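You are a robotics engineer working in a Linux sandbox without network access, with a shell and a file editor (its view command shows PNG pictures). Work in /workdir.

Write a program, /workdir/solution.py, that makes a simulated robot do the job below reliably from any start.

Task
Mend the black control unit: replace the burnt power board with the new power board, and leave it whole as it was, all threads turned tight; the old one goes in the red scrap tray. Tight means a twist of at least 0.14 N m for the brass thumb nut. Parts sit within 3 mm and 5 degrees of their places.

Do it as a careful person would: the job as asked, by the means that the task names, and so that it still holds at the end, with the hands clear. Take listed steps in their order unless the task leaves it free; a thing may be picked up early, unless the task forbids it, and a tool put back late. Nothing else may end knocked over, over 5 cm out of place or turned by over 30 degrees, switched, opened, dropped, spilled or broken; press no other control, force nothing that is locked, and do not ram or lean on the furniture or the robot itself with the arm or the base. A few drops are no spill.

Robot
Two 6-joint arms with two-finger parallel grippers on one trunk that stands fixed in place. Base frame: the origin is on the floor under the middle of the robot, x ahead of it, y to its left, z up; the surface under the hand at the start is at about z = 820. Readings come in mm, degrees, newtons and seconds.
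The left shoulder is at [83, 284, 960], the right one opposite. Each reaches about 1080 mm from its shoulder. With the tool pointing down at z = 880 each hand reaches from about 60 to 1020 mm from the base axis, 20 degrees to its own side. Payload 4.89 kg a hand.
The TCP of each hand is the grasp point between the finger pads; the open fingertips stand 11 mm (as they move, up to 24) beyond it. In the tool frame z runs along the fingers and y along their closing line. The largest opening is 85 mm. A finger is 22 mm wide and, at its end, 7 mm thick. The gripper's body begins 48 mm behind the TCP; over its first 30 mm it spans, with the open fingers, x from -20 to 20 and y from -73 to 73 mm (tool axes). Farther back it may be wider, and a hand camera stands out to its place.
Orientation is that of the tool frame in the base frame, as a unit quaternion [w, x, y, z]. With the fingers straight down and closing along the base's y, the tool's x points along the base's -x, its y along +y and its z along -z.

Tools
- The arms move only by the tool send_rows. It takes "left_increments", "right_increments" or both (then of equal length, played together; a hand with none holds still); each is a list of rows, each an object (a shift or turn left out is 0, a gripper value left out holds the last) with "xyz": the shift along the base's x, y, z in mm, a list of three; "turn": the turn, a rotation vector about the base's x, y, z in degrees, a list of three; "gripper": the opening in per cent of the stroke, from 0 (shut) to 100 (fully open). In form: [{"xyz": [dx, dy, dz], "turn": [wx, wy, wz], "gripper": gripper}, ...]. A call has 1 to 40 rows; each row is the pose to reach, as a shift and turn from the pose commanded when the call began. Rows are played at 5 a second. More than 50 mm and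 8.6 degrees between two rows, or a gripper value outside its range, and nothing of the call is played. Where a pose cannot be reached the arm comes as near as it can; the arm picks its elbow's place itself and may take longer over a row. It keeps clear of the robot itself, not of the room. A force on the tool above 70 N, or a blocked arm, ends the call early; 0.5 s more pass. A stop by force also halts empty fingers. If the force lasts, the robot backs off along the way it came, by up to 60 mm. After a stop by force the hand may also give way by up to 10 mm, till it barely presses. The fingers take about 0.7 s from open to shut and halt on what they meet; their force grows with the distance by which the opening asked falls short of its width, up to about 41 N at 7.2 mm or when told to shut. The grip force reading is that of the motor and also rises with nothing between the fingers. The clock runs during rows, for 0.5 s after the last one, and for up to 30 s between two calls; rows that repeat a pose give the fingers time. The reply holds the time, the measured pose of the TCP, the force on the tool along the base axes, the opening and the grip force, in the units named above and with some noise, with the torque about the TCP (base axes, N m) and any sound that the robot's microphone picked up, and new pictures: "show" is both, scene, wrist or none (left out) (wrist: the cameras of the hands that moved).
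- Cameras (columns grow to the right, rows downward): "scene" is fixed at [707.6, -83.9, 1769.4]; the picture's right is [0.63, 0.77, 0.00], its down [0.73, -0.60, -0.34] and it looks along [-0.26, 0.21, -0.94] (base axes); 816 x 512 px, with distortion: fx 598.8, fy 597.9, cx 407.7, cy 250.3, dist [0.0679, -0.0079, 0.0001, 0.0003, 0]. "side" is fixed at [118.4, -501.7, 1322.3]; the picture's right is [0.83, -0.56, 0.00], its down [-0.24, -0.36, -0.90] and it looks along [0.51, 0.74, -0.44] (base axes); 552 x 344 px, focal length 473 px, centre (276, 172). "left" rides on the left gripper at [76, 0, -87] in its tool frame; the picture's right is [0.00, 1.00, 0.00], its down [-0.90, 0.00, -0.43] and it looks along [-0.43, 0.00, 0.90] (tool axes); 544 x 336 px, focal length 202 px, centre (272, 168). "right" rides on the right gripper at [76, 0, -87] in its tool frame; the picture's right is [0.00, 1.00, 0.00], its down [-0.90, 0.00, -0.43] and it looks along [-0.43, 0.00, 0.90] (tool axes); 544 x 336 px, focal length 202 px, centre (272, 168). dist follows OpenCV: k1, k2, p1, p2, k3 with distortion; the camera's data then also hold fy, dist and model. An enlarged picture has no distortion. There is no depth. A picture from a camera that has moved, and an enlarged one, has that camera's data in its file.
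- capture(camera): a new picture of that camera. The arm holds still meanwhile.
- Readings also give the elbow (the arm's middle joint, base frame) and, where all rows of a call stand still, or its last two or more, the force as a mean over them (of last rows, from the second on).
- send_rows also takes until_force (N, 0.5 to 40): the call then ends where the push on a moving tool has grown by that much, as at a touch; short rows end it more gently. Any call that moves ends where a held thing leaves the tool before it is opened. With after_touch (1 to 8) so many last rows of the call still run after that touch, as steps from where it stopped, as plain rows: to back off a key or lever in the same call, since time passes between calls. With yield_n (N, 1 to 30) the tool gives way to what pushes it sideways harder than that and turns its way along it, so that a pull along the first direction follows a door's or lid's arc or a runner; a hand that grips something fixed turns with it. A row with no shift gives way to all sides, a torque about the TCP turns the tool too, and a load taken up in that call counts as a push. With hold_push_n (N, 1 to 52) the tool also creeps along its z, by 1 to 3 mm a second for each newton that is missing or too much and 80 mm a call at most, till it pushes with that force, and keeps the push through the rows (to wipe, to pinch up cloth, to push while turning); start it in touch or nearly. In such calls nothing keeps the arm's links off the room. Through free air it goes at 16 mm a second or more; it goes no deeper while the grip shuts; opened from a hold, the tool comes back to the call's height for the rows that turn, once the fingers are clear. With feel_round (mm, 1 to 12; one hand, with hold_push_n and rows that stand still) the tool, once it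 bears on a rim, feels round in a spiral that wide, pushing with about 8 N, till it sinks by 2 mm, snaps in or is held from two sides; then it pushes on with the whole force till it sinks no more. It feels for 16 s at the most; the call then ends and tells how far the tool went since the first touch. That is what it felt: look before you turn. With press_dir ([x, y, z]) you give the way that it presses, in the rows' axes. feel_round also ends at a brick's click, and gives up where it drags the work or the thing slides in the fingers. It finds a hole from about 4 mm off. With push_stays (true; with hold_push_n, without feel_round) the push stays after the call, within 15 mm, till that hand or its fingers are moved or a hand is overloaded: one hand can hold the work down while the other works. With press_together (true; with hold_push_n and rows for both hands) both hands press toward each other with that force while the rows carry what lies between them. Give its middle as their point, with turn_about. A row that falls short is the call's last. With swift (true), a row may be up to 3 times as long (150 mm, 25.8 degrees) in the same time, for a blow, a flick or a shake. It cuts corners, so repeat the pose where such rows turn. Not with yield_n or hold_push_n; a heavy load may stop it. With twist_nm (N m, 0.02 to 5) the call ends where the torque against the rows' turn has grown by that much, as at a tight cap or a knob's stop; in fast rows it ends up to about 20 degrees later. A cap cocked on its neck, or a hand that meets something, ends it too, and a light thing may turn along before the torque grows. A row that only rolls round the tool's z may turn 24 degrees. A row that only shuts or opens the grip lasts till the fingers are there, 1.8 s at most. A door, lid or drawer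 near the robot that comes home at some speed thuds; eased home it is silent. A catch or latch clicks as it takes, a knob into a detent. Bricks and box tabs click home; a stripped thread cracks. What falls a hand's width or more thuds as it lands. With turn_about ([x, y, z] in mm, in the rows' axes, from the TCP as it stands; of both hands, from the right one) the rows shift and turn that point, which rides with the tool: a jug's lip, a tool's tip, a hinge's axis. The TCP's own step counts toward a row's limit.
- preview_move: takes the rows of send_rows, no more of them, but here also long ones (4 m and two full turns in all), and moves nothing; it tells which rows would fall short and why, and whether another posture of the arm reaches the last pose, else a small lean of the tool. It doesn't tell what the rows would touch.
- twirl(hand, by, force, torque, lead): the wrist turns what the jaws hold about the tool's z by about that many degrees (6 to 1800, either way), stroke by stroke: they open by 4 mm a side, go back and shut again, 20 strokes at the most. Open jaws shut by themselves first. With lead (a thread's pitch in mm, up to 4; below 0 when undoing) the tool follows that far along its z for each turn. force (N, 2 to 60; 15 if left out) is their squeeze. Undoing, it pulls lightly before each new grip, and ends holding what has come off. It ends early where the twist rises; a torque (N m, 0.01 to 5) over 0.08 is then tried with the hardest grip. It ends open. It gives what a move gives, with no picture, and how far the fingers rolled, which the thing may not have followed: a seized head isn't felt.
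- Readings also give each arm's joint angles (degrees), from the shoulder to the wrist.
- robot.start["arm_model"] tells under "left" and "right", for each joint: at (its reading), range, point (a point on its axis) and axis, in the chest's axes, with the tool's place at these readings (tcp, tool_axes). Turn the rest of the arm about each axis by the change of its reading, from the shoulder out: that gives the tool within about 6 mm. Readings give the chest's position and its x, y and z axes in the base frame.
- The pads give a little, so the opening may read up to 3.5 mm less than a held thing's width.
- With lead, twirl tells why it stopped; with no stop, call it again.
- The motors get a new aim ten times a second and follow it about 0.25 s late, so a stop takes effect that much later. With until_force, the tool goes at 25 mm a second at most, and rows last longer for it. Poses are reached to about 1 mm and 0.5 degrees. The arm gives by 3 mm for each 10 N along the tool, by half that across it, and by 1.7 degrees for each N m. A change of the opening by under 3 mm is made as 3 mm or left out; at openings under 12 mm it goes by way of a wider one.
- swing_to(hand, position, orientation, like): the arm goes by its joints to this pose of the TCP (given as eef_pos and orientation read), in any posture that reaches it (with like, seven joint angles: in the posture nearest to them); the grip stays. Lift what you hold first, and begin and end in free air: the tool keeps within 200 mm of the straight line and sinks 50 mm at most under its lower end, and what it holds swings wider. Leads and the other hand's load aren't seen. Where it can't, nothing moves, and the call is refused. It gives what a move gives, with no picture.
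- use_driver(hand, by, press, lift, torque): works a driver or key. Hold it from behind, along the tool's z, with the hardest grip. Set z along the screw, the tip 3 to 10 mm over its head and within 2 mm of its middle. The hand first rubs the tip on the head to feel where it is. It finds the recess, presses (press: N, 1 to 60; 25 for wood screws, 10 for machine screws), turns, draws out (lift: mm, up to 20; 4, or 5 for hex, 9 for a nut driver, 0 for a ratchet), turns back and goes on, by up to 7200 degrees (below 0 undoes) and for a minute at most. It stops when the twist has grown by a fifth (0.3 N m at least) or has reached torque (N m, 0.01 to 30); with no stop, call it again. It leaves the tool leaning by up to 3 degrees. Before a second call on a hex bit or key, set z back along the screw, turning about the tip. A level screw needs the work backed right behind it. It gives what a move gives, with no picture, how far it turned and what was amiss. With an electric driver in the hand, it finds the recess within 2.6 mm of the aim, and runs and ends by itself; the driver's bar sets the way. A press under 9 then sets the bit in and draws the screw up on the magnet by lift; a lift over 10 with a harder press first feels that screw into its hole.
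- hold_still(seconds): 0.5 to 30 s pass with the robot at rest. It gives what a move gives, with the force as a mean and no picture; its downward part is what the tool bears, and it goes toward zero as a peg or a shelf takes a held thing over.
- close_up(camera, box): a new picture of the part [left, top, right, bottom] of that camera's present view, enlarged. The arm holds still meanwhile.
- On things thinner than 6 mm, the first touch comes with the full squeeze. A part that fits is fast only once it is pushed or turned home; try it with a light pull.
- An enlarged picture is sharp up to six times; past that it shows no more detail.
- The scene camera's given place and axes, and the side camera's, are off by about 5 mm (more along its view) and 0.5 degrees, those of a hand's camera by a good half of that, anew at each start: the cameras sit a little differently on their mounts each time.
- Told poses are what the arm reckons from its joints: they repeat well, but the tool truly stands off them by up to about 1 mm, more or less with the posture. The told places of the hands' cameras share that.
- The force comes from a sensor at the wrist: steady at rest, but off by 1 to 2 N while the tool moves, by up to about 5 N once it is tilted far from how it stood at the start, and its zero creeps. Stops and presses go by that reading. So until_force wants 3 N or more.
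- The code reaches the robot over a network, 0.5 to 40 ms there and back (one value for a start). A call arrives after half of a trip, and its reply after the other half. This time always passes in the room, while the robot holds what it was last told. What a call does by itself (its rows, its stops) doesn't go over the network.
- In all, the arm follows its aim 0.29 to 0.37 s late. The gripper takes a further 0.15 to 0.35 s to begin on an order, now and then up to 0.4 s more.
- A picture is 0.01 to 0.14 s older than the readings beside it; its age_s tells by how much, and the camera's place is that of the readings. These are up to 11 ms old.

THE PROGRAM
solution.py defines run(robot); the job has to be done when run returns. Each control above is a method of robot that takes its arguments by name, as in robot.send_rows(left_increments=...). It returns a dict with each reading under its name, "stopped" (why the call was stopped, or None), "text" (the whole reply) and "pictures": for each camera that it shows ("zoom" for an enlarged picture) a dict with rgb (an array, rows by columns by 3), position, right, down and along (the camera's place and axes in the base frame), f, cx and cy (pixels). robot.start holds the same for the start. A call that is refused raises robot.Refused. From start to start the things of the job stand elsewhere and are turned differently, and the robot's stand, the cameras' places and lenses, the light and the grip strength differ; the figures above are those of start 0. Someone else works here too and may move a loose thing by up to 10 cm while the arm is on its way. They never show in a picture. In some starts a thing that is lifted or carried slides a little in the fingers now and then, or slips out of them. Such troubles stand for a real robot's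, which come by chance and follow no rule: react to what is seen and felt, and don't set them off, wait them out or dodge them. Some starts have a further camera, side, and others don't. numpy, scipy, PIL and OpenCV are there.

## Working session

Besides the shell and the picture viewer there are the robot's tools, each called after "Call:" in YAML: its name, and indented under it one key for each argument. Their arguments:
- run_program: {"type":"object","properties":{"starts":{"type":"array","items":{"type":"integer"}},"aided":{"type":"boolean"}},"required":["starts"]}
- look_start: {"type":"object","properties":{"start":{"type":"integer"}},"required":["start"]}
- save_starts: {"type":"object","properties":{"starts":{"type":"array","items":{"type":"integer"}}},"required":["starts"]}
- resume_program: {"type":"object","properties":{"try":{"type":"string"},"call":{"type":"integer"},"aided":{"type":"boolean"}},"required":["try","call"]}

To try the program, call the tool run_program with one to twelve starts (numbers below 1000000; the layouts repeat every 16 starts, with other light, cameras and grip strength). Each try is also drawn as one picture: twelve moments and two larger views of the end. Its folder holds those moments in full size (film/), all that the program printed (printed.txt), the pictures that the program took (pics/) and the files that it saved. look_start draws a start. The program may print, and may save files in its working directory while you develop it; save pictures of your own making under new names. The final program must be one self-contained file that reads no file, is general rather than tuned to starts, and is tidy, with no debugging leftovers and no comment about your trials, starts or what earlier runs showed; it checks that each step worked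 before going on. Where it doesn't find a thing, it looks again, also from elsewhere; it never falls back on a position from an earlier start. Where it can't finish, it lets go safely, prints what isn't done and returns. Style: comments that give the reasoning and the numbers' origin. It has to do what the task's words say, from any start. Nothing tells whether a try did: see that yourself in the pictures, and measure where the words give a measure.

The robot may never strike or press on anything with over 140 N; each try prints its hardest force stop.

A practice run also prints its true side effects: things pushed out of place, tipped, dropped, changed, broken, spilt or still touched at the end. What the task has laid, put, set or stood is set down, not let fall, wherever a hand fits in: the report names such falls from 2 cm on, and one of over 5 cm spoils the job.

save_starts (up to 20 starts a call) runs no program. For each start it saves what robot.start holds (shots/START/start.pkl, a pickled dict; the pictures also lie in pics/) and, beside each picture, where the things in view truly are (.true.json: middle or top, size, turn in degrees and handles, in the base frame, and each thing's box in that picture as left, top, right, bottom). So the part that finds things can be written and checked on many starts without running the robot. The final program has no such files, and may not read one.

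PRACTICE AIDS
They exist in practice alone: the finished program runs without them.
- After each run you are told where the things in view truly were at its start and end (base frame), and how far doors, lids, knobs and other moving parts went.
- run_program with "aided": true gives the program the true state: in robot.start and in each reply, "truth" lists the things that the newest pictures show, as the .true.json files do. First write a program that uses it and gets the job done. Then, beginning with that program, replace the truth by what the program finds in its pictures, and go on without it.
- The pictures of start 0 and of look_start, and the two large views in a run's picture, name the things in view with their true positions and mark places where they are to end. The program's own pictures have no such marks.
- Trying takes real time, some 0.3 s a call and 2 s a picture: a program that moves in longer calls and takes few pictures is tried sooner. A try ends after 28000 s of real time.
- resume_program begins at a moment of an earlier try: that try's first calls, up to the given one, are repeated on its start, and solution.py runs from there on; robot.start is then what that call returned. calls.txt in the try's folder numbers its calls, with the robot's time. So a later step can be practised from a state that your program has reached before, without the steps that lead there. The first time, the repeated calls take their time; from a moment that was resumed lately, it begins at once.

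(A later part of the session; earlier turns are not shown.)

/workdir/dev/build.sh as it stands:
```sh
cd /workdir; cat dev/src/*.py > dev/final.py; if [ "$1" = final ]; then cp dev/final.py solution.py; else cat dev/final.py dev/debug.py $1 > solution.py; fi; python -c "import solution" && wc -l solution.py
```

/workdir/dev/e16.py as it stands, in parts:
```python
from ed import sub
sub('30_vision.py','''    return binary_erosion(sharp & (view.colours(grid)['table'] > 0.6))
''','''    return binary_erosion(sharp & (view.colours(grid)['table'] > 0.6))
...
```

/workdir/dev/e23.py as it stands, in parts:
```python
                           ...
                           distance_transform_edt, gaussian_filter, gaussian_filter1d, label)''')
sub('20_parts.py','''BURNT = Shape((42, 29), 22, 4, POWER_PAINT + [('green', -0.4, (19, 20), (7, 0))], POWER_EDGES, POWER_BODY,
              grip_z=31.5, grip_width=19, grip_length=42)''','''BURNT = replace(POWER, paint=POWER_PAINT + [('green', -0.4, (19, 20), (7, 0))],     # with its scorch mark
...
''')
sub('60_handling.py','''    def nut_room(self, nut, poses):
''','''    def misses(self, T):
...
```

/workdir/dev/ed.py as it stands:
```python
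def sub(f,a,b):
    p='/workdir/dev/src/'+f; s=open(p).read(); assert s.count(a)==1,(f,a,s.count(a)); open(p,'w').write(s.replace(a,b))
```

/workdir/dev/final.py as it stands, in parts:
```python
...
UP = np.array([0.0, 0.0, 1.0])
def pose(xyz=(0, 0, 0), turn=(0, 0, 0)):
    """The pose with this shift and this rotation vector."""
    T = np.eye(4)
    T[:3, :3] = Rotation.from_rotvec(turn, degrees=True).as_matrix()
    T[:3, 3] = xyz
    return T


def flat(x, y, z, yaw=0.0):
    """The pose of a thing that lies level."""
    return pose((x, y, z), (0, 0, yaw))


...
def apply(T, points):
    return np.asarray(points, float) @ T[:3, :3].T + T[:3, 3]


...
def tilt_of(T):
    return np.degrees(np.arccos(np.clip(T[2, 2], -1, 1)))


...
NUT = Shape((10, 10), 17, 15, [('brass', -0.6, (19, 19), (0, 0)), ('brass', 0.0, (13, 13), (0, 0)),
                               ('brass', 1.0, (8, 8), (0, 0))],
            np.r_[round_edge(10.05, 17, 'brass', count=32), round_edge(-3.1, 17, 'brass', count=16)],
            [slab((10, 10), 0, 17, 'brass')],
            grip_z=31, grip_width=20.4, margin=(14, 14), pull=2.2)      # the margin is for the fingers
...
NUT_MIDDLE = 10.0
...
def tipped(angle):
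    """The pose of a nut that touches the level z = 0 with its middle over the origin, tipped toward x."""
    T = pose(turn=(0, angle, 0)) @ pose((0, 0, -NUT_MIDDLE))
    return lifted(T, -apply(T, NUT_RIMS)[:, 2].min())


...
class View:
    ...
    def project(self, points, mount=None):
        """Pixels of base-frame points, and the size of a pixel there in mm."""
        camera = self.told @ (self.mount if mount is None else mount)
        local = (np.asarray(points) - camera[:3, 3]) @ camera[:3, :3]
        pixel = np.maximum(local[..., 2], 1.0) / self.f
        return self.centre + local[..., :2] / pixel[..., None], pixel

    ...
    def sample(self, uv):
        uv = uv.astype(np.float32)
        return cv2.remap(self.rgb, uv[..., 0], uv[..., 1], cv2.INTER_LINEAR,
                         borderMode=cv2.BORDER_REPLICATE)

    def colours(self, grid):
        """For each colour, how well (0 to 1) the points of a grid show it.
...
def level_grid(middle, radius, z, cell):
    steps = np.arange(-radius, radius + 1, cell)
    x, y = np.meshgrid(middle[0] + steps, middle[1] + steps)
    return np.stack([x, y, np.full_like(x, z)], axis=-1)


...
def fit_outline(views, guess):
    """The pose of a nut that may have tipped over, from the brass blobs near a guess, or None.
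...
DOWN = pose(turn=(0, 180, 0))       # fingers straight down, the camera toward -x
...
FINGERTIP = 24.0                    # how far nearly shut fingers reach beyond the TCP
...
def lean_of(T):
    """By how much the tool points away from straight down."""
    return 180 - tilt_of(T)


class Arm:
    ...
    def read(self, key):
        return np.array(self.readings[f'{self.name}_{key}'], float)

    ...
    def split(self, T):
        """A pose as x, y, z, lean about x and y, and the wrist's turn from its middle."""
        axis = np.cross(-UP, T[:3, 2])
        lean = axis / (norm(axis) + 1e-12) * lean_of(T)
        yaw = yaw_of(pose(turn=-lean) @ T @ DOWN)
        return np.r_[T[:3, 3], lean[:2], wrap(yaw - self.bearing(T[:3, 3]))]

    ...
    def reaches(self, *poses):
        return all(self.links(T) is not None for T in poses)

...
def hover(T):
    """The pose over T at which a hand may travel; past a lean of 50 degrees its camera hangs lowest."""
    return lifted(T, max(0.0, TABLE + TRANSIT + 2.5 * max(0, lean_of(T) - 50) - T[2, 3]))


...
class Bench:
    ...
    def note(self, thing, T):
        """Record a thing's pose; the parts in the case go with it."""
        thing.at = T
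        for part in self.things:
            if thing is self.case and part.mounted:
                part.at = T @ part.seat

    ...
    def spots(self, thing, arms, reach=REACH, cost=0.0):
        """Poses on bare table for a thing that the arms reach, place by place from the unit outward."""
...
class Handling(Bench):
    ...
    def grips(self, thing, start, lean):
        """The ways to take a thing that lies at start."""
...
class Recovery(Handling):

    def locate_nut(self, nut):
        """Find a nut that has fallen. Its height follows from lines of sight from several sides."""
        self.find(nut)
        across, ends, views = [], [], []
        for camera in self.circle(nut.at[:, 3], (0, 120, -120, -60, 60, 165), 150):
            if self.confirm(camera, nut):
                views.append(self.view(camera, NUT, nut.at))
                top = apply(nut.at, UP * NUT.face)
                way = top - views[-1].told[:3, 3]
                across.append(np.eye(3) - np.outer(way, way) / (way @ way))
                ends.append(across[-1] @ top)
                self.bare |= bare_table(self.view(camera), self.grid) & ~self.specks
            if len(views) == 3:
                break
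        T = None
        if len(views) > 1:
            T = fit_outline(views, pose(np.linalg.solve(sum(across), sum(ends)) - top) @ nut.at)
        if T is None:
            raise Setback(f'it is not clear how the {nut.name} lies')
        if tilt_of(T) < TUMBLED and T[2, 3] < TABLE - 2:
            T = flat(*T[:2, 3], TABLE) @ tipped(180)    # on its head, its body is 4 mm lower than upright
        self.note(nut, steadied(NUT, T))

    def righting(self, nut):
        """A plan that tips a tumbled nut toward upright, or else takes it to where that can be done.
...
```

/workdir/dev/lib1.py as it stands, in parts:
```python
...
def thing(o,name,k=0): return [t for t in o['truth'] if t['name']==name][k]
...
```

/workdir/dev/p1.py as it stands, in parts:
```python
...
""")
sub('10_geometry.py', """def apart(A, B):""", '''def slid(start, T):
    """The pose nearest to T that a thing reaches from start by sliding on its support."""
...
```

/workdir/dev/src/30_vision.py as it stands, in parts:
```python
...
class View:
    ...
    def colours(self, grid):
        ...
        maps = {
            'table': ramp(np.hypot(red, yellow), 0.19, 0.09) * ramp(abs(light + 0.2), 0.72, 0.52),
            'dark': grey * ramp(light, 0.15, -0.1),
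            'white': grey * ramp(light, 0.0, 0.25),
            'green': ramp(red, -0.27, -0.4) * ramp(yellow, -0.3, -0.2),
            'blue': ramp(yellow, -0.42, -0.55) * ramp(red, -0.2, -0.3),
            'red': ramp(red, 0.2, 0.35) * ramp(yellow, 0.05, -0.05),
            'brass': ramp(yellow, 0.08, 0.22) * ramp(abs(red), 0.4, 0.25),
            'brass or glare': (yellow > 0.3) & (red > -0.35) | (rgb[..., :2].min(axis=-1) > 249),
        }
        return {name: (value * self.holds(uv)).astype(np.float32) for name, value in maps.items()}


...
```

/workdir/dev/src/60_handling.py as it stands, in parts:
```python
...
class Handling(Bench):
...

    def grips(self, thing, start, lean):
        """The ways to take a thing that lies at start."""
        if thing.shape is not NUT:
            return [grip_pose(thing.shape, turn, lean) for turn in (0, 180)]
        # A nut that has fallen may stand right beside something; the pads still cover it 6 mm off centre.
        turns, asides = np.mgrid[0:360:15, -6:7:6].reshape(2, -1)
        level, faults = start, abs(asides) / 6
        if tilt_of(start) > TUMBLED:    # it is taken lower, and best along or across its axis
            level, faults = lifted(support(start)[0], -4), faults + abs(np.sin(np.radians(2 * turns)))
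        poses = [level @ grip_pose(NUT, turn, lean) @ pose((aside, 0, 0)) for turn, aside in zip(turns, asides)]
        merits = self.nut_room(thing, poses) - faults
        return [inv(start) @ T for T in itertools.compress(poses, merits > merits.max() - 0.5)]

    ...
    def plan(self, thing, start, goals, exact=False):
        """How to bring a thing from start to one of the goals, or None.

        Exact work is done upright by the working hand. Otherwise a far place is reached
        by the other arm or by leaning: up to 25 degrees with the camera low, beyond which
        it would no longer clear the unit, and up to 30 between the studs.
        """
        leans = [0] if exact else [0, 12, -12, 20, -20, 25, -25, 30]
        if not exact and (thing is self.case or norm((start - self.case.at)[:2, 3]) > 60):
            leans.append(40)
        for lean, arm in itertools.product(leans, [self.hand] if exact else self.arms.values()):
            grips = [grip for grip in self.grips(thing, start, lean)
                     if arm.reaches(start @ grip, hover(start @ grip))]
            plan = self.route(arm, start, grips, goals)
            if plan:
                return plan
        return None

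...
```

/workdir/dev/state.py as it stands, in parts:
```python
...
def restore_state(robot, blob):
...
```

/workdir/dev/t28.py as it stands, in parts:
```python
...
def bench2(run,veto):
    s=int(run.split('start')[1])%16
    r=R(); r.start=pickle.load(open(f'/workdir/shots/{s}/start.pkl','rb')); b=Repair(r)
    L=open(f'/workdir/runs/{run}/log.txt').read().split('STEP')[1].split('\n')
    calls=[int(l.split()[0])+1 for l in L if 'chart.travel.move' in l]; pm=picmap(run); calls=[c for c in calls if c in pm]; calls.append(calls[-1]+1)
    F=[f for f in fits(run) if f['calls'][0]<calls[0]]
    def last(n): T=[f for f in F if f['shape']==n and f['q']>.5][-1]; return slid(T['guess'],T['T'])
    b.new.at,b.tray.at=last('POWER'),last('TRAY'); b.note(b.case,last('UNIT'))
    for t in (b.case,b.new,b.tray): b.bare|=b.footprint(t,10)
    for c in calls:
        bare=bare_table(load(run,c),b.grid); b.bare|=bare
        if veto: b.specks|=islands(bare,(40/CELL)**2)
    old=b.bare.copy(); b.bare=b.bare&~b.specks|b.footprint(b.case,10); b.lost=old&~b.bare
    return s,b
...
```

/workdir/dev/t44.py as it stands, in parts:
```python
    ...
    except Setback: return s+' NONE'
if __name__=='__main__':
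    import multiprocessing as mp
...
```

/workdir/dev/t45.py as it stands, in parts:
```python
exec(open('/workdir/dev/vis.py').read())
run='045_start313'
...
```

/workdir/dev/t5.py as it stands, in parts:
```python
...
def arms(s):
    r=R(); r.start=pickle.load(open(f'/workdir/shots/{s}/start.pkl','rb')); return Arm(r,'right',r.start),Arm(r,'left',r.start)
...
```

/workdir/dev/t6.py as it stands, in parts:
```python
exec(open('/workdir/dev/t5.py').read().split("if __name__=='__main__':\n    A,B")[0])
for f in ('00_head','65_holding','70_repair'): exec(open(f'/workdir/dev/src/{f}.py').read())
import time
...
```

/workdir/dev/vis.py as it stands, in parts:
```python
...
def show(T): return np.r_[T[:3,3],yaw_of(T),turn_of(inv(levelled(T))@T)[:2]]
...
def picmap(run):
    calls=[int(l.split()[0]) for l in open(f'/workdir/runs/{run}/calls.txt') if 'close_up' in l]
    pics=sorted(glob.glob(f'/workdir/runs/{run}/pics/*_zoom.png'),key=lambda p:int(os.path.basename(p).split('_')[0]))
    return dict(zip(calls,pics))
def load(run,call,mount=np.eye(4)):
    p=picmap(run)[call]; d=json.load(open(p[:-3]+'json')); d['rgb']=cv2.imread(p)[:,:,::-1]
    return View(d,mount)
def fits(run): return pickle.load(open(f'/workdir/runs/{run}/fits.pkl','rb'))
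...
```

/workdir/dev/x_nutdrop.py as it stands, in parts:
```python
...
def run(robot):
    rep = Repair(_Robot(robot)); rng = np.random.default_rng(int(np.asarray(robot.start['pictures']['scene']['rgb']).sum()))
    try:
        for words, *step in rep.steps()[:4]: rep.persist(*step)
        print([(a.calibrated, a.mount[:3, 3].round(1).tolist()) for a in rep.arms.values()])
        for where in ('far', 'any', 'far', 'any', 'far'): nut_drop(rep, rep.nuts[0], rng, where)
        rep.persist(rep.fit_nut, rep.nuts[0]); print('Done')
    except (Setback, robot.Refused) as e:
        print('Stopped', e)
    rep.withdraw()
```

Call:
run_program:
  starts: [313,316,330,301,323,335]

```text
start 313: the program ran to its end; ended at 832 s after 582 calls; force stops 0; side effects: none; picture: runs/047_start313/film.png
truly, at the start (base frame, mm): control unit case middle [747.0, -153.0, 850.0], turned -106.0 degrees; new power board middle [646.0, -1.0, 831.0], turned 38.0 degrees; control unit lid middle [749.0, -147.0, 870.0], turned -106.0 degrees; brass thumb nut middle [764.0, -97.0, 875.0], turned -106.0 degrees; brass thumb nut middle [735.0, -197.0, 875.0], turned -106.0 degrees; ctl scrap top [735.0, 141.0, 824.0], turned -96.0 degrees; red scrap tray middle [735.0, 141.0, 831.0], turned -96.0 degrees
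truly, at the end (base frame, mm): control unit case middle [747.0, -155.0, 850.0], turned -107.0 degrees; new power board middle [646.0, -1.0, 831.0], turned 38.0 degrees; control unit lid middle [749.0, -148.0, 870.0], turned -107.0 degrees; brass thumb nut middle [764.0, -99.0, 875.0], turned -107.0 degrees; brass thumb nut middle [733.0, -198.0, 875.0], turned -175.0 degrees; ctl scrap top [735.0, 141.0, 824.0], turned -96.0 degrees
truly, parts that move: throttle knob turns from 0 (shut) to 230 (open) degrees: 0 at the start, 0 to 0 on the way, 0 at the end; power lock switch turns from -13 (shut) to 13 (open) degrees: -13 at the start, -13 to -13 on the way, -13 at the end
[(True, [1.4, 3.2, 1.9]), (True, [0.3, 1.4, 12.7])]
Trying again: ..
Trying again: ..
Trying again: ..
Trying again: ..
Trying again: ..
Trying again: something was in the way of the fingers at the first thumb nut.
Done

start 316: the program ran to its end; ended at 537 s after 240 calls; force stops 0; side effects: none; picture: runs/047_start316/film.png
truly, at the start (base frame, mm): control unit case middle [905.0, -175.0, 850.0], turned -63.0 degrees; new power board middle [960.0, -21.0, 831.0], turned 6.0 degrees; control unit lid middle [902.0, -169.0, 870.0], turned -63.0 degrees; brass thumb nut middle [878.0, -123.0, 875.0], turned -63.0 degrees; brass thumb nut middle [926.0, -215.0, 875.0], turned -63.0 degrees; ctl scrap top [897.0, 141.0, 824.0], turned 81.0 degrees; red scrap tray middle [897.0, 141.0, 831.0], turned 81.0 degrees
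truly, at the end (base frame, mm): control unit case middle [883.0, -183.0, 850.0], turned -76.0 degrees; new power board middle [960.0, -21.0, 831.0], turned 6.0 degrees; control unit lid middle [882.0, -177.0, 870.0], turned -76.0 degrees; brass thumb nut middle [869.0, -126.0, 875.0], turned -76.0 degrees; brass thumb nut middle [922.0, -78.0, 828.0], turned -159.0 degrees; ctl scrap top [897.0, 141.0, 824.0], turned 81.0 degrees
truly, parts that move: throttle knob turns from 0 (shut) to 230 (open) degrees: 0 at the start, 0 to 0 on the way, 0 at the end; power lock switch turns from -13 (shut) to 13 (open) degrees: -13 at the start, -13 to -13 on the way, -13 at the end
[(True, [-0.9, 4.8, -1.8]), (True, [0.1, 0.4, 1.7])]
Trying again: ..
Trying again: there is no place where the first thumb nut can be stood up.
Trying again: there is no place where the first thumb nut can be stood up.
Trying again: there is no place where the first thumb nut can be stood up.
Trying again: there is no place where the first thumb nut can be stood up.
Trying again: there is no place where the first thumb nut can be stood up.
Trying again: there is no place where the first thumb nut can be stood up.
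Stopped there is no place where the first thumb nut can be stood up

start 330: the program ran to its end; ended at 722 s after 494 calls; force stops 0; side effects: none; picture: runs/047_start330/film.png
truly, at the start (base frame, mm): control unit case middle [594.0, -71.0, 850.0], turned -16.0 degrees; new power board middle [446.0, -11.0, 831.0], turned 151.0 degrees; control unit lid middle [587.0, -70.0, 870.0], turned -16.0 degrees; brass thumb nut middle [537.0, -55.0, 875.0], turned -16.0 degrees; brass thumb nut middle [637.0, -84.0, 875.0], turned -16.0 degrees; ctl scrap top [502.0, 99.0, 824.0], turned -45.0 degrees; steel parts dish middle [608.0, 184.0, 841.0], turned -45.0 degrees; red scrap tray middle [502.0, 99.0, 831.0], turned -45.0 degrees; clear glass fuse middle [751.0, 46.0, 825.0], turned -33.0 degrees; soft paint brush middle [750.0, 255.0, 828.0], turned -37.0 degrees; smoky glass fuse middle [770.0, 79.0, 825.0], turned -59.0 degrees; power lock switch middle [830.0, 8.0, 853.0], turned to -13.0 degrees (shut -13.0, open 13.0)
truly, at the end (base frame, mm): control unit case middle [594.0, -72.0, 850.0], turned -16.0 degrees; new power board middle [446.0, -11.0, 831.0], turned 151.0 degrees; control unit lid middle [588.0, -70.0, 870.0], turned -16.0 degrees; brass thumb nut middle [538.0, -56.0, 875.0], turned -16.0 degrees; brass thumb nut middle [638.0, -84.0, 875.0], turned -84.0 degrees; ctl scrap top [502.0, 99.0, 824.0], turned -45.0 degrees
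truly, parts that move: power lock switch turns from -13 (shut) to 13 (open) degrees: -13 at the start, -13 to -13 on the way, -13 at the end; throttle knob turns from 0 (shut) to 230 (open) degrees: 0 at the start, 0 to 0 on the way, 0 at the end
[(True, [2.3, -2.3, 3.3]), (True, [0.7, 0.4, -2.2])]
Trying again: ..
Trying again: ..
Trying again: ..
Trying again: ..
Trying again: ..
Done

start 301: the program ran to its end; ended at 1238 s after 881 calls; force stops 0; side effects: sound fuse was pushed out of place; picture: runs/047_start301/film.png
truly, at the start (base frame, mm): control unit case middle [745.0, 45.0, 850.0], turned -39.0 degrees; new power board middle [666.0, -29.0, 831.0], turned -20.0 degrees; control unit lid middle [740.0, 49.0, 870.0], turned -39.0 degrees; brass thumb nut middle [700.0, 82.0, 875.0], turned -39.0 degrees; brass thumb nut middle [781.0, 17.0, 875.0], turned -39.0 degrees; ctl scrap top [542.0, 112.0, 824.0], turned -15.0 degrees; red scrap tray middle [542.0, 112.0, 831.0], turned -15.0 degrees; steel parts dish middle [679.0, 255.0, 841.0], turned -45.0 degrees; soft paint brush middle [820.0, 325.0, 828.0], turned -37.0 degrees; clear glass fuse middle [822.0, 117.0, 825.0], turned -33.0 degrees
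truly, at the end (base frame, mm): control unit case middle [744.0, 44.0, 850.0], turned -40.0 degrees; new power board middle [666.0, -29.0, 831.0], turned -20.0 degrees; control unit lid middle [739.0, 48.0, 870.0], turned -40.0 degrees; brass thumb nut middle [700.0, 82.0, 875.0], turned -40.0 degrees; brass thumb nut middle [779.0, 15.0, 875.0], turned 72.0 degrees; ctl scrap top [542.0, 112.0, 824.0], turned -15.0 degrees
truly, parts that move: power lock switch turns from -13 (shut) to 13 (open) degrees: -13 at the start, -13 to -13 on the way, -13 at the end; throttle knob turns from 0 (shut) to 230 (open) degrees: 0 at the start, 0 to 0 on the way, 0 at the end
[(True, [1.6, 1.5, 0.7]), (True, [-0.5, 0.0, 7.3])]
Trying again: ..
Trying again: something was in the way of the fingers at the first thumb nut.
Trying again: ..
Trying again: the first thumb nut is not in the fingers.
Trying again: ..
Trying again: ..
Trying again: ..
Done

start 323: the program ran to its end; ended at 847 s after 659 calls; force stops 0; side effects: none; picture: runs/047_start323/film.png
truly, at the start (base frame, mm): control unit case middle [833.0, -84.0, 850.0], turned -65.0 degrees; new power board middle [786.0, 139.0, 831.0], turned -116.0 degrees; control unit lid middle [830.0, -78.0, 870.0], turned -65.0 degrees; brass thumb nut middle [808.0, -31.0, 875.0], turned -65.0 degrees; brass thumb nut middle [852.0, -125.0, 875.0], turned -65.0 degrees; ctl scrap top [900.0, 89.0, 824.0], turned -92.0 degrees
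truly, at the end (base frame, mm): control unit case middle [833.0, -83.0, 850.0], turned -66.0 degrees; new power board middle [786.0, 139.0, 831.0], turned -116.0 degrees; control unit lid middle [830.0, -77.0, 870.0], turned -66.0 degrees; brass thumb nut middle [809.0, -30.0, 875.0], turned -66.0 degrees; brass thumb nut middle [851.0, -125.0, 875.0], turned 1.0 degrees; ctl scrap top [900.0, 89.0, 824.0], turned -92.0 degrees
truly, parts that move: power lock switch turns from -13 (shut) to 13 (open) degrees: -13 at the start, -13 to -13 on the way, -13 at the end; throttle knob turns from 0 (shut) to 230 (open) degrees: 0 at the start, 0 to 0 on the way, 0 at the end
[(True, [-3.0, 2.7, 2.2]), (True, [-0.3, -1.2, 2.8])]
Trying again: ..
Trying again: ..
Trying again: ..
Trying again: it is not clear how the first thumb nut lies.
Trying again: it is not clear how the first thumb nut lies.
Trying again: it is not clear how the first thumb nut lies.
Trying again: it is not clear how the first thumb nut lies.
Trying again: it is not clear how the first thumb nut lies.
Trying again: it is not clear how the first thumb nut lies.
Trying again: ..
Trying again: the first thumb nut is not in the fingers.
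Trying again: ..
Done

start 335: the program ran to its end; ended at 456 s after 290 calls; force stops 0; side effects: none; picture: runs/047_start335/film.png
truly, at the start (base frame, mm): control unit case middle [704.0, -73.0, 850.0], turned 28.0 degrees; new power board middle [558.0, -24.0, 831.0], turned -88.0 degrees; control unit lid middle [699.0, -76.0, 870.0], turned 28.0 degrees; brass thumb nut middle [653.0, -101.0, 875.0], turned 28.0 degrees; brass thumb nut middle [745.0, -51.0, 875.0], turned 28.0 degrees; ctl scrap top [467.0, 73.0, 824.0], turned -150.0 degrees; steel parts dish middle [643.0, 219.0, 841.0], turned -45.0 degrees; red scrap tray middle [467.0, 73.0, 831.0], turned -150.0 degrees; clear glass fuse middle [787.0, 82.0, 825.0], turned -33.0 degrees; soft paint brush middle [785.0, 290.0, 828.0], turned -37.0 degrees; smoky glass fuse middle [805.0, 115.0, 825.0], turned -59.0 degrees; power lock switch middle [866.0, 44.0, 853.0], turned to -13.0 degrees (shut -13.0, open 13.0); wash bowl middle [824.0, 428.0, 854.0], turned -45.0 degrees
truly, at the end (base frame, mm): control unit case middle [705.0, -73.0, 850.0], turned 29.0 degrees; new power board middle [558.0, -24.0, 831.0], turned -88.0 degrees; control unit lid middle [699.0, -76.0, 870.0], turned 29.0 degrees; brass thumb nut middle [654.0, -101.0, 875.0], turned 29.0 degrees; brass thumb nut middle [744.0, -50.0, 875.0], turned 51.0 degrees; ctl scrap top [467.0, 73.0, 824.0], turned -150.0 degrees
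truly, parts that move: power lock switch turns from -13 (shut) to 13 (open) degrees: -13 at the start, -13 to -13 on the way, -13 at the end; throttle knob turns from 0 (shut) to 230 (open) degrees: 0 at the start, 0 to 0 on the way, 0 at the end
[(True, [0.8, -2.2, 2.0]), (True, [0.9, -1.7, -0.6])]
Trying again: ..
Trying again: ..
Trying again: ..
Trying again: ..
Trying again: ..
Done
```

```bash
cd /workdir/runs; for s in 313 316 301 323; do echo == $s; grep -E "^DROP|locate_nut |^SETBACK|^RECOV" 047_start$s/log.txt | grep -v -E "^SETBACK [0-9]+ \.$|fit |move" | sed -E 's/first thumb nut//; s/ +/ /g; s/locate_nut//; s/sits False//' | uniq | head -42 | cut -c1-100; done
```

```text
== 313
DROP 108 [811.56 56.94 932. ]
  [813.86 56.68 820. -0. 0. 0. ] tilt 0 
RECOVERED 124 False
DROP 138 [785.89 -13.14 932. ]
  [829.33 -0.57 836.3 180. 180. 0. ] tilt 180 
  [ 813.4 -306.98 836.3 180. 180. 0. ] tilt 180 
  [ 812.7 -310.07 838.05 -90. 180. 0. ] tilt 180 
  [ 810.99 -323.37 830.49 -92.66 -128.69 -0. ] tilt 91 
  [ 814.27 -314.78 820. 85.83 0. 0. ] tilt 0 
RECOVERED 295 False
DROP 308 [868.54 -47.8 932. ]
  [866.46 -49.63 820. 3.8 0. 0. ] tilt 0 
RECOVERED 323 False
DROP 336 [688.81 -53.24 932. ]
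  [645.15 -58.06 836.3 180. 180. 0. ] tilt 180 
  [ 812.29 -310.38 837.38 -90. 180. 0. ] tilt 180 
  [ 810.92 -323.68 830.36 -90.18 128.07 0. ] tilt 91 
  [ 813.09 -314.83 820. 88.8 0. 0. ] tilt 0 
RECOVERED 456 False
DROP 469 [ 897.94 -122.69 932. ]
  [ 896.36 -123.47 820. 0.98 0. 0. ] tilt 0 
RECOVERED 484 False
SETBACK 490 something was in the way of the fingers at the 
  [ 896.46 -123.3 820. 7.8 0. 0. ] tilt 0 
== 316
DROP 134 [874.04 -59.75 932. ]
  [921.84 -76.84 836.3 180. 180. 0. ] tilt 180 
SETBACK 153 there is no place where the can be stood up
  [921.98 -76.83 836.84 180. 180. 0. ] tilt 180 
SETBACK 167 there is no place where the can be stood up
  [921.73 -76.98 837.62 180. 180. 0. ] tilt 180 
SETBACK 181 there is no place where the can be stood up
  [921.81 -76.84 837.1 180. 180. 0. ] tilt 180 
SETBACK 195 there is no place where the can be stood up
  [921.91 -76.85 836.89 180. 180. 0. ] tilt 180 
SETBACK 209 there is no place where the can be stood up
  [921.56 -76.8 836.3 180. 180. 0. ] tilt 180 
SETBACK 225 there is no place where the can be stood up
  [921.8 -76.84 837.48 180. 180. 0. ] tilt 180 
SETBACK 239 there is no place where the can be stood up
== 301
DROP 103 [774.85 110.65 932. ]
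  [810.2 135.84 836.3 180. 180. 0. ] tilt 180 
SETBACK 130 something was in the way of the fingers at the 
  [810.26 135.98 836.91 180. 180. 0. ] tilt 180 
  [ 864.35 -147.16 837.52 -90. 180. 0. ] tilt 180 
  [ 864.18 -146.13 830.71 -90.16 128.58 -0. ] tilt 91 
  [ 874.26 -133.14 830.52 0.17 128.05 0. ] tilt 91 
  [ 864.51 -137.88 820. 90.48 0. 0. ] tilt 0 
RECOVERED 283 False
DROP 296 [ 868.82 -140.9 932. ]
  [ 916.15 -127.34 836.3 180. 180. 0. ] tilt 180 
SETBACK 321 the is not in the fingers
  [1008.07 -116.51 836.3 180. 180. 0. ] tilt 180 
  [ 863.47 -147.19 837.71 90. 180. 0. ] tilt 180 
  [ 862.05 -147.26 830.57 -89.59 129.75 -0. ] tilt 92 
  [ 873.31 -132.38 830.63 0.99 127.92 0. ] tilt 91 
  [ 865.12 -137.36 820. -5.67 0. 0. ] tilt 0 
RECOVERED 477 False
DROP 490 [770.63 116.27 932. ]
  [768.88 113.56 820. 9.66 0. 0. ] tilt 0 
RECOVERED 506 False
DROP 520 [ 695.97 -108.97 932. ]
  [737.63 -94.56 836.3 180. 180. 0. ] tilt 180 
  [ 864.68 -132.93 836.3 180. 180. 0. ] tilt 180 
  [ 864.14 -133.38 837.6 -0. 180. 0. ] tilt 180 
  [ 861.58 -147.37 830.51 -88.68 129.03 0. ] tilt 92 
  [ 864.63 -137.62 820. 1.64 0. 0. ] tilt 0 
RECOVERED 689 False
DROP 702 [859.83 -30.12 932. ]
  [909.59 -20.49 836.3 180. 180. 0. ] tilt 180 
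  [ 864.43 -133.85 837.51 90. 180. 0. ] tilt 180 
  [ 867.03 -147.55 830.89 -86.34 128.65 0. ] tilt 91 
  [ 864.15 -137.43 820. 1.19 0. 0. ] tilt 0 
RECOVERED 826 False
== 323
DROP 107 [ 930.48 -234.13 932. ]
  [ 918.22 -273.04 836.3 180. 180. 0. ] tilt 180 
  [ 874.14 -443.53 837.48 -90. 180. 0. ] tilt 180 
  [ 871.19 -457.91 830.6 -89.36 128.95 0. ] tilt 92 
  [ 874.47 -449.05 820. -3.85 0. 0. ] tilt 0 
RECOVERED 231 False
DROP 244 [ 871.06 -322.99 932. ]
  [ 877.69 -330.08 830.37 163.41 -128.5 0. ] tilt 91 
  [ 874.03 -453.58 831.2 -90.15 128.76 -0. ] tilt 91 
  [ 874.05 -447.7 820. -5.05 0. 0. ] tilt 0 
RECOVERED 331 False
DROP 344 [ 911.64 -166.33 932. ]
SETBACK 359 it is not clear how the lies
SETBACK 373 it is not clear how the lies
SETBACK 387 it is not clear how the lies
SETBACK 401 it is not clear how the lies
SETBACK 415 it is not clear how the lies
SETBACK 429 it is not clear how the lies
  [ 911.86 -166.13 820. -19.26 0. 0. ] tilt 0 
RECOVERED 443 False
DROP 456 [ 864.3 -266.31 932. ]
  [ 909.74 -269.08 830.76 175.56 -128.52 0. ] tilt 91 
SETBACK 481 the is not in the fingers
  [ 940.29 -181.96 830.48 170.6 -127.68 0. ] tilt 90 
  [ 874.57 -433.89 830.65 89.98 -127.65 0. ] tilt 90 
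  [ 874.76 -439.02 820. -11.81 0. 0. ] tilt 0 
RECOVERED 573 False
DROP 586 [ 930.81 -235.43 932. ]
  [ 930.28 -234.7 820. -1.05 0. 0. ] tilt 0 
RECOVERED 601 False
```

```bash
cd /workdir/dev; awk '$1>=345 && $1<=360 || /^ +fit 3(4[5-9]|5)/' ../runs/047_start323/log.txt | cut -c1-150 | head -14; awk '$1>=122 && $1<=152 && /straddle|clasp|draw/' ../runs/047_start301/log.txt | cut -c1-170; python - <<'E'
exec(open('/workdir/dev/vis.py').read())
ims=[]
for run,lo,hi,n in (('047_start301',104,165,12),('047_start323',345,360,6)):
    m=picmap(run); cs=[c for c in m if lo<c<hi]; cs=cs[::max(1,len(cs)//n)][:n]
    for c in cs:
        im=cv2.resize(cv2.imread(m[c]),(270,167)); cv2.putText(im,run[9:]+':'+str(c),(3,18),0,.6,(255,255,255),2); ims.append(im)
while len(ims)%6: ims.append(ims[0]*0)
cv2.imwrite('a.png',np.vstack([np.hstack(ims[i:i+6]) for i in range(0,len(ims),6)]))
E
```

```text
345 t469.0 r persist.step.move n2 [ 911.3 -166.5  931.7    0.    -0.3   -0.2] e [-0.3 -0.2 -0.3] 0.41 F [0.1 0.2 0.1] Mz 0.01 w 0.0  
346 t470.3 r find.travel.move n3 [ 894.5 -176.2  980.3    0.    -0.2   -0.1] e [ 0.3 -0.1  0.3] 0.25 F [ 0.2 -0.1  0. ] Mz 0.01 w 85.1  
      fit 347 locate_nut.find.confirm NUT q 0.71 [ 912.99 -165.9   819.98    2.44   -0.      0.  ] d [ 1.34  0.43 -0.02  2.44 -0.    0.  ]
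348 t471.4 r circle.travel.move n2 [ 895.7 -176.1  969.8    0.    -0.2   -0.1] e [ 0.2 -0.4 -0.2] 0.25 F [0.6 0.2 0. ] Mz 0.03 w 85.1  
      fit 349 g.locate_nut.confirm NUT q 0.66 [ 912.12 -166.08  819.99    2.44   -0.      0.  ] d [-0.87 -0.14 -0.01 -0.   -0.    0.  ]
352 t473.5 r circle.travel.move n7 [ 895.6 -175.9  969.6    0.2    0.2  120. ] e [ 0.1 -0.2 -0.4] 0.26 F [ 0.1 -0.1 -0.2] Mz 0.02 w 85.1  
      fit 353 g.locate_nut.confirm NUT q 1.00 [ 911.86 -166.27  819.99    2.45    0.      0.  ] d [-0.27 -0.18 -0.01  0.    0.    0.  ]
356 t476.7 r circle.travel.move n12 [ 895.5 -176.   969.5   -0.2    0.3 -120.1] e [-0.  -0.3 -0.5] 0.37 F [ 0.1  0.1 -0.4] Mz 0.01 w 85.1  
      fit 357 g.locate_nut.confirm NUT q 0.88 [ 911.85 -166.33  819.98   -1.8     0.      0.  ] d [-0.01 -0.07 -0.02 -4.24  0.    0.  ]
360 t479.2 r find.travel.move n7 [ 894.5 -175.8  980.2   -0.1   -0.2    0. ] e [0.1 0.3 0.2] 0.26 F [ 0.   0.6 -0.3] Mz 0.01 w 85.1  
127 t220.5 r grasp.straddle.move n2 [ 809.8  131.3  931.5   20.1    0.1 -118. ] e [-0.1 -0.9 -0.5] 0.16 F [ 0.4 -0.4  0.2] Mz 0.01 w 31.4  
128 t224.1 r grasp.straddle.feel n15 [ 810.2  131.7  870.    20.1    0.1 -118. ] e [ 0.3 -0.5  0.1] 0.16 F [ 0.2 -0.4  0.3] Mz -0.02 w 31.4  
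129 t226.2 r grasp.straddle.feel n8 [ 810.   131.7  852.1   20.1    0.1 -118. ] e [ 0.1 -0.5  4.2] 0.16 F [0.1 0.1 0.3] Mz 0.01 w 31.4 stopped in row 8 (right hand): the 
130 t227.2 r grasp.straddle.move n2 [ 810.   131.7  853.9   20.1    0.1 -118. ] e [0.  0.  0.3] 0.0 F [ 0.2 -0.1 -0.1] Mz -0.01 w 31.4  
150 t256.7 l grasp.straddle.move n2 [810.1 146.6 931.4 -24.9   0.  100. ] e [-0.3 -0.4 -0.6] 0.42 F [-0.5  0.  -0.3] Mz 0.01 w 32.6  
151 t260.3 l grasp.straddle.feel n15 [810.7 146.5 867.3 -24.9   0.   99.9] e [ 0.3 -0.5 -0.7] 0.42 F [-0.2 -0.3  0.2] Mz 0.01 w 32.6  
152 t262.5 l grasp.straddle.feel n8 [811.  146.7 849.3 -24.9   0.   99.9] e [ 0.6 -0.3  3.3] 0.42 F [-0.7 -0.1 -0.4] Mz 0.03 w 32.6 stopped in row 8 (left hand): the forc
```

View /workdir/dev/a.png

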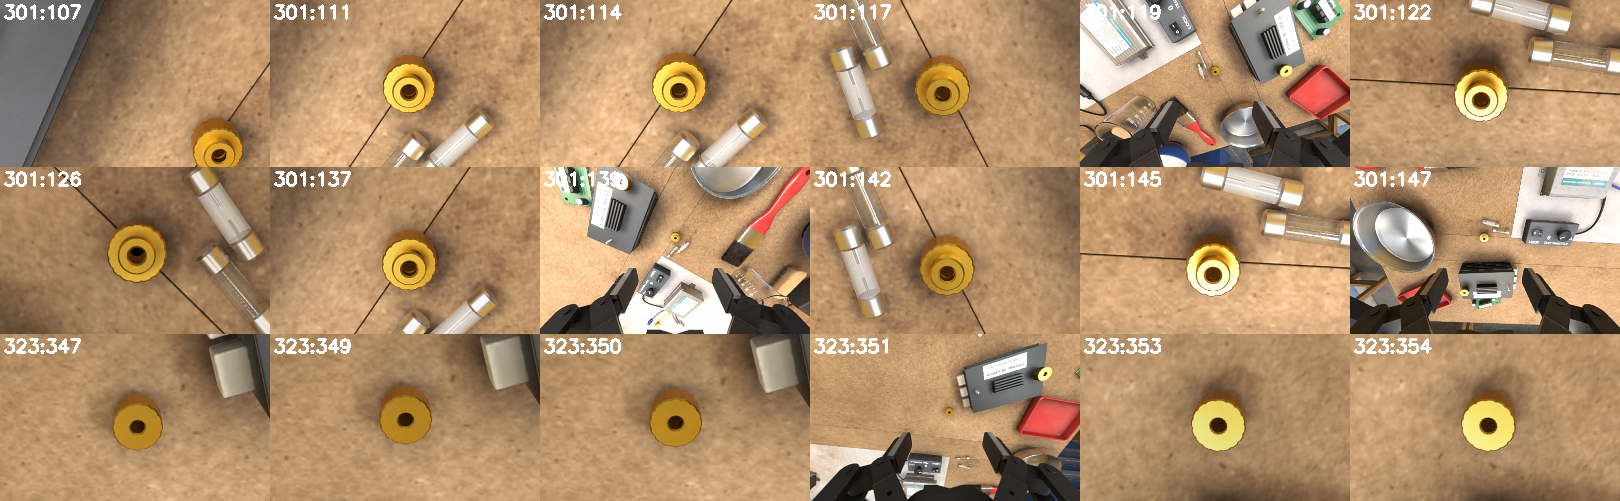

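```bash
cd /workdir/dev; cat > t45.py <<'E'
exec(open('/workdir/dev/vis.py').read())
run='047_start323'; M=[f for f in fits(run) if f['calls'][0]==349][0]['mount']
ims=[]
for c in (350,354,358):
    v=load(run,c,M); grid=level_grid((912,-166,830),40,830,.4); ims.append(np.hstack([v.sample(v.project(grid)[0]).astype(np.uint8)[:,:,::-1],np.dstack([np.uint8(255*v.colours(grid)['brass or glare'])]*3)]))
    print(fit_outline([v],flat(912,-166,820)) is not None)
cv2.imwrite('a.png',np.hstack(ims))
E
python t45.py; cat > t47.py <<'E'
import base64
exec(open('/workdir/dev/vis.py').read())
for f in sorted(glob.glob('/workdir/dev/src/[67]*.py')): exec(compile(open(f).read(),f,'exec'))
import pickle as _pk; _n={}
exec(open('/workdir/dev/state.py').read())
class R:
    class Refused(Exception): pass
st=pickle.load(open('/workdir/runs/047_start316/states.pkl','rb')); rep=restore_state(R(),base64.b64encode(st[min(st)]))
nut=rep.nuts[0]; rep.note(nut,flat(921.8,-76.8,820)@tipped(180))
angle=180; tip=65
grip = (pose((0, 0, NUT_MIDDLE), (0, 25 / 65 * tip - angle, 0)) @ flat(0, 0, FINGERTIP - 4, 180) @ DOWN)
for lean in (0,12,-12,20,-20,25,-25,30,40):
    gs=rep.grips(nut,nut.at,lean); print(lean,len(gs),[[a.name[0] for a in rep.arms.values() if a.reaches(nut.at@g,hover(nut.at@g))] for g in gs][:14])
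sp=list(itertools.islice(rep.spots(nut,[rep.hand]),150)); print(len(sp),[s[0][:2,3] for s in sp[:6]])
try: p=rep.righting(nut); print(p.arm.name,lean_of(nut.at@p.grip),show(p.goal))
except Setback as e: print(e)
E
python t47.py
```

```text
True
False
True
0 3 [[], [], []]
12 2 [[], []]
-12 3 [[], [], []]
20 1 [[]]
-20 2 [[], []]
25 1 [[]]
-25 2 [[], []]
30 1 [[]]
40 1 [[]]
150 [array([ 838., -309.]), array([ 823., -300.]), array([ 823., -315.]), array([ 808., -303.]), array([ 919., -597.]), array([ 904., -597.])]
there is no place where the first thumb nut can be stood up
```

View /workdir/dev/a.png

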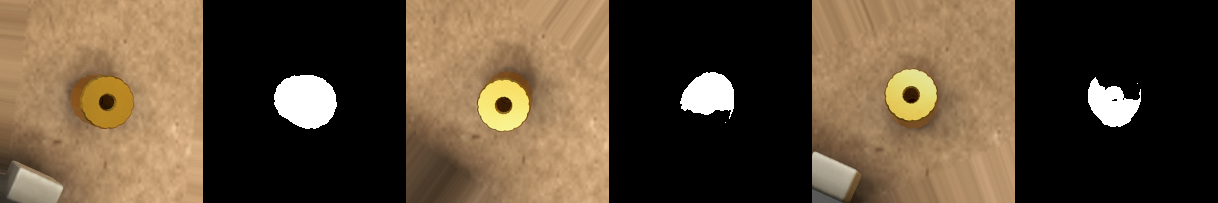

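```bash
cd /workdir/dev; python - <<'E'
from ed import sub
sub('30_vision.py','''            'brass or glare': (yellow > 0.3) & (red > -0.35) | (rgb[..., :2].min(axis=-1) > 249),
''','''            # The more brass shines, the paler it looks.
            'brass or glare': ((yellow + 0.7 * np.maximum(light, 0) > 0.3) & (red > -0.35)
                               | (rgb[..., :2].min(axis=-1) > 249)),
''')
sub('60_handling.py','''    def grips(self, thing, start, lean):
        """The ways to take a thing that lies at start."""
''','''    def grips(self, thing, start, lean, worse):
        """The ways to take a thing that lies at start; for a nut, those not that much worse than the best."""
''')
sub('60_handling.py','merits > merits.max() - 0.5)]','merits > merits.max() - worse)]')
sub('60_handling.py','''        for lean, arm in itertools.product(leans, [self.hand] if exact else self.arms.values()):
            grips = [grip for grip in self.grips(thing, start, lean)
''','''        arms = [self.hand] if exact else self.arms.values()
        for worse, lean, arm in itertools.product((0.5, 2.5) if thing.shape is NUT else [0], leans, arms):
            grips = [grip for grip in self.grips(thing, start, lean, worse)
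''')
E
grep -n "self.grips(" src/*.py; python t47.py 2>&1 | tail -1; sed -i 's/rep.grips(nut,nut.at,lean)/rep.grips(nut,nut.at,lean,2.5)/' t47.py; python t47.py | tail -4 | cut -c1-200
cat > t48.py <<'E'
import re,multiprocessing as mp
exec(open('/workdir/dev/vis.py').read())
OLD={}
for f in ('00_head','10_geometry','20_parts'): exec(open(f'/workdir/dev/src/{f}.py').read(),OLD)
exec(open('/workdir/dev/src_v31/30_vision.py').read(),OLD); OLD['TABLE']=820
def cases():
    for d in sorted(glob.glob('/workdir/runs/0*_start*/log.txt')):
        run=d.split('/')[-2]; last=[]
        for l in open(d):
            mm=re.match(r' +locate_nut .*?\[(.*?)\] tilt (\d+)',l)
            if re.match(r'\d+ t.*circle',l): last.append(int(l.split()[0]))
            if mm: yield run,last[-3:],[float(x) for x in mm.group(1).split()],int(mm.group(2)); last=[]
def job(a):
    run,cs,p,tilt=a
    try:
        m=picmap(run); F=fits(run); M=[f for f in F if f['calls'][0] and f['calls'][0]<=cs[-1]+1 and len(f['calls'])>3]
        if len(cs)<3 or not all(c+2 in m and c+3 in m for c in cs): return None
        log={int(l.split()[0]):l.split()[2] for l in open(f'/workdir/runs/{run}/log.txt') if re.match(r'\d+ t',l)}
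        if any(log[c]!='r' for c in cs): return None
        M=(M[-2] if run[:3]>='047' else M[-1])['mount']; G=flat(*p[:4])@pose(turn=(p[4],p[5],0))
        vs=[load(run,c+2,M) for c in cs]; R=fit_outline(vs,G)
        for v in vs: v.__class__=OLD['View']
        O=OLD['fit_outline'](vs,G)
        return run,cs[0],tilt,[None if T is None else (round(tilt_of(T)),*apply(T,UP*10).round(1)) for T in (O,R)]
    except (IndexError,FileNotFoundError,KeyError): return None
if __name__=='__main__':
    C=list(cases()); print(len(C)); out=[o for o in mp.Pool(2).map(job,C) if o]; print(len(out),'compared; old None',sum(o[3][0] is None for o in out),'new None',sum(o[3][1] is None for o in out))
    for o in out:
        a,b=o[3]
        if (a is None)!=(b is None) or a and (abs(a[0]-b[0])>6 or norm(np.subtract(a[1:],b[1:]))>.8): print(o[:3],[None if x is None else [float(v) for v in x] for x in o[3]])
E
timeout 560 python t48.py
```

```text
src/60_handling.py:107:            grips = [grip for grip in self.grips(thing, start, lean, worse)
TypeError: Handling.grips() missing 1 required positional argument: 'worse'
30 26 [[], [], [], [], [], [], [], [], [], [], [], [], [], []]
40 23 [[], [], [], [], [], [], [], [], [], [], [], [], [], []]
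150 [array([ 838., -309.]), array([ 823., -300.]), array([ 823., -315.]), array([ 808., -303.]), array([ 919., -597.]), array([ 904., -597.])]
right 12.000000000000028 [ 838.  -309.   836.3  -15.   180.     0. ]
75
66 compared; old None 0 new None 0
```

```bash
cd /workdir/dev; cat >> t45.py <<'E'
R=fit_outline([load(run,c,M) for c in (350,354,358)],flat(912,-166,820)); print(None if R is None else show(R))
E
python t45.py; awk 'length>112 {print FILENAME": "FNR": "length}' src/*.py; sed -i "s/for where in ('far', 'any', 'far', 'any', 'far')/for where in ('far', 'any', 'far')/" x_nutdrop.py; sh build.sh "dev/state.py dev/x_nutdrop.py"
```

```text
True
True
True
[ 911.79 -166.25  821.13    0.      0.      0.  ]
2460 solution.py
```

Call:
run_program:
  starts: [316,323,300,312]

```text
start 316: the program ran to its end; ended at 1121 s after 805 calls; force stops 0; side effects: none; picture: runs/048_start316/film.png
truly, at the start (base frame, mm): control unit case middle [905.0, -175.0, 850.0], turned -63.0 degrees; new power board middle [960.0, -21.0, 831.0], turned 6.0 degrees; control unit lid middle [902.0, -169.0, 870.0], turned -63.0 degrees; brass thumb nut middle [878.0, -123.0, 875.0], turned -63.0 degrees; brass thumb nut middle [926.0, -215.0, 875.0], turned -63.0 degrees; ctl scrap top [897.0, 141.0, 824.0], turned 81.0 degrees; red scrap tray middle [897.0, 141.0, 831.0], turned 81.0 degrees
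truly, at the end (base frame, mm): control unit case middle [884.0, -183.0, 850.0], turned -76.0 degrees; new power board middle [960.0, -21.0, 831.0], turned 6.0 degrees; control unit lid middle [882.0, -177.0, 870.0], turned -76.0 degrees; brass thumb nut middle [869.0, -126.0, 875.0], turned -76.0 degrees; brass thumb nut middle [895.0, -227.0, 875.0], turned 81.0 degrees; ctl scrap top [897.0, 141.0, 824.0], turned 81.0 degrees
truly, parts that move: throttle knob turns from 0 (shut) to 230 (open) degrees: 0 at the start, 0 to 0 on the way, 0 at the end; power lock switch turns from -13 (shut) to 13 (open) degrees: -13 at the start, -13 to -13 on the way, -13 at the end
[(True, [-1.0, 5.0, -1.7]), (True, [0.9, -0.2, 1.6])]
Trying again: ..
Trying again: the first thumb nut is not in the fingers.
Trying again: the first thumb nut is not in the fingers.
Trying again: ..
Trying again: the first thumb nut is not in the fingers.
Trying again: ..
Done

start 323: the program ran to its end; ended at 575 s after 380 calls; force stops 0; side effects: none; picture: runs/048_start323/film.png
truly, at the start (base frame, mm): control unit case middle [833.0, -84.0, 850.0], turned -65.0 degrees; new power board middle [786.0, 139.0, 831.0], turned -116.0 degrees; control unit lid middle [830.0, -78.0, 870.0], turned -65.0 degrees; brass thumb nut middle [808.0, -31.0, 875.0], turned -65.0 degrees; brass thumb nut middle [852.0, -125.0, 875.0], turned -65.0 degrees; ctl scrap top [900.0, 89.0, 824.0], turned -92.0 degrees
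truly, at the end (base frame, mm): control unit case middle [833.0, -84.0, 850.0], turned -66.0 degrees; new power board middle [786.0, 139.0, 831.0], turned -116.0 degrees; control unit lid middle [830.0, -78.0, 870.0], turned -66.0 degrees; brass thumb nut middle [809.0, -30.0, 875.0], turned -66.0 degrees; brass thumb nut middle [851.0, -125.0, 875.0], turned -179.0 degrees; ctl scrap top [900.0, 89.0, 824.0], turned -92.0 degrees
truly, parts that move: power lock switch turns from -13 (shut) to 13 (open) degrees: -13 at the start, -13 to -13 on the way, -13 at the end; throttle knob turns from 0 (shut) to 230 (open) degrees: 0 at the start, 0 to 0 on the way, 0 at the end
[(True, [-3.1, 2.4, 2.3]), (True, [-0.7, -1.0, 2.4])]
Trying again: ..
Trying again: ..
Trying again: ..
Done

start 300: the program ran to its end; ended at 814 s after 537 calls; force stops 0; side effects: none; picture: runs/048_start300/film.png
truly, at the start (base frame, mm): control unit case middle [905.0, -175.0, 850.0], turned -63.0 degrees; new power board middle [960.0, -21.0, 831.0], turned 6.0 degrees; control unit lid middle [902.0, -169.0, 870.0], turned -63.0 degrees; brass thumb nut middle [878.0, -123.0, 875.0], turned -63.0 degrees; brass thumb nut middle [926.0, -215.0, 875.0], turned -63.0 degrees; ctl scrap top [897.0, 141.0, 824.0], turned 81.0 degrees; red scrap tray middle [897.0, 141.0, 831.0], turned 81.0 degrees
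truly, at the end (base frame, mm): control unit case middle [881.0, -180.0, 850.0], turned -76.0 degrees; new power board middle [960.0, -21.0, 831.0], turned 6.0 degrees; control unit lid middle [880.0, -173.0, 870.0], turned -76.0 degrees; brass thumb nut middle [867.0, -123.0, 875.0], turned -76.0 degrees; brass thumb nut middle [892.0, -224.0, 875.0], turned 126.0 degrees; ctl scrap top [897.0, 141.0, 824.0], turned 81.0 degrees
truly, parts that move: throttle knob turns from 0 (shut) to 230 (open) degrees: 0 at the start, 0 to 0 on the way, 0 at the end; power lock switch turns from -13 (shut) to 13 (open) degrees: -13 at the start, -13 to -13 on the way, -13 at the end
[(True, [0.8, -0.4, -0.0]), (True, [-1.1, -1.5, -2.4])]
Trying again: ..
Trying again: ..
Trying again: ..
Done

start 312: the program ran to its end; ended at 499 s after 371 calls; force stops 0; side effects: none; picture: runs/048_start312/film.png
truly, at the start (base frame, mm): control unit case middle [787.0, -122.0, 850.0], turned -15.0 degrees; new power board middle [616.0, -53.0, 831.0], turned 6.0 degrees; control unit lid middle [781.0, -120.0, 870.0], turned -15.0 degrees; brass thumb nut middle [731.0, -107.0, 875.0], turned -15.0 degrees; brass thumb nut middle [831.0, -134.0, 875.0], turned -15.0 degrees; ctl scrap top [459.0, 58.0, 824.0], turned -45.0 degrees; steel parts dish middle [608.0, 184.0, 841.0], turned -45.0 degrees; soft paint brush middle [750.0, 255.0, 828.0], turned -37.0 degrees; red scrap tray middle [459.0, 58.0, 831.0], turned -45.0 degrees; smoky glass fuse middle [770.0, 79.0, 825.0], turned -59.0 degrees; clear glass fuse middle [751.0, 46.0, 825.0], turned -33.0 degrees; wash bowl middle [788.0, 392.0, 854.0], turned -45.0 degrees; power lock switch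 middle [830.0, 8.0, 853.0], turned to -13.0 degrees (shut -13.0, open 13.0); lab beaker middle [898.0, 233.0, 867.0], turned -45.0 degrees; throttle knob middle [865.0, -26.0, 860.0], turned to 0.0 degrees (shut 0.0, open 230.0); test throttle box middle [852.0, -18.0, 834.0], turned -45.0 degrees
truly, at the end (base frame, mm): control unit case middle [787.0, -122.0, 850.0], turned -15.0 degrees; new power board middle [616.0, -53.0, 831.0], turned 6.0 degrees; control unit lid middle [780.0, -120.0, 870.0], turned -15.0 degrees; brass thumb nut middle [730.0, -107.0, 875.0], turned -15.0 degrees; brass thumb nut middle [945.0, -94.0, 830.0], turned 99.0 degrees; ctl scrap top [459.0, 58.0, 824.0], turned -45.0 degrees
truly, parts that move: power lock switch turns from -13 (shut) to 13 (open) degrees: -13 at the start, -13 to -13 on the way, -13 at the end; throttle knob turns from 0 (shut) to 230 (open) degrees: 0 at the start, 0 to 0 on the way, 0 at the end
[(True, [-0.9, -1.7, 3.1]), (True, [0.2, -0.8, -0.1])]
Trying again: ..
Trying again: ..
Trying again: ..
Trying again: the right arm did not get where it was sent (None).
Trying again: the right arm did not get where it was sent (None).
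Trying again: the right arm did not get where it was sent (None).
Trying again: the right arm did not get where it was sent (None).
Trying again: the right arm did not get where it was sent (None).
Trying again: the right arm did not get where it was sent (None).
Stopped the right arm did not get where it was sent (None)
```

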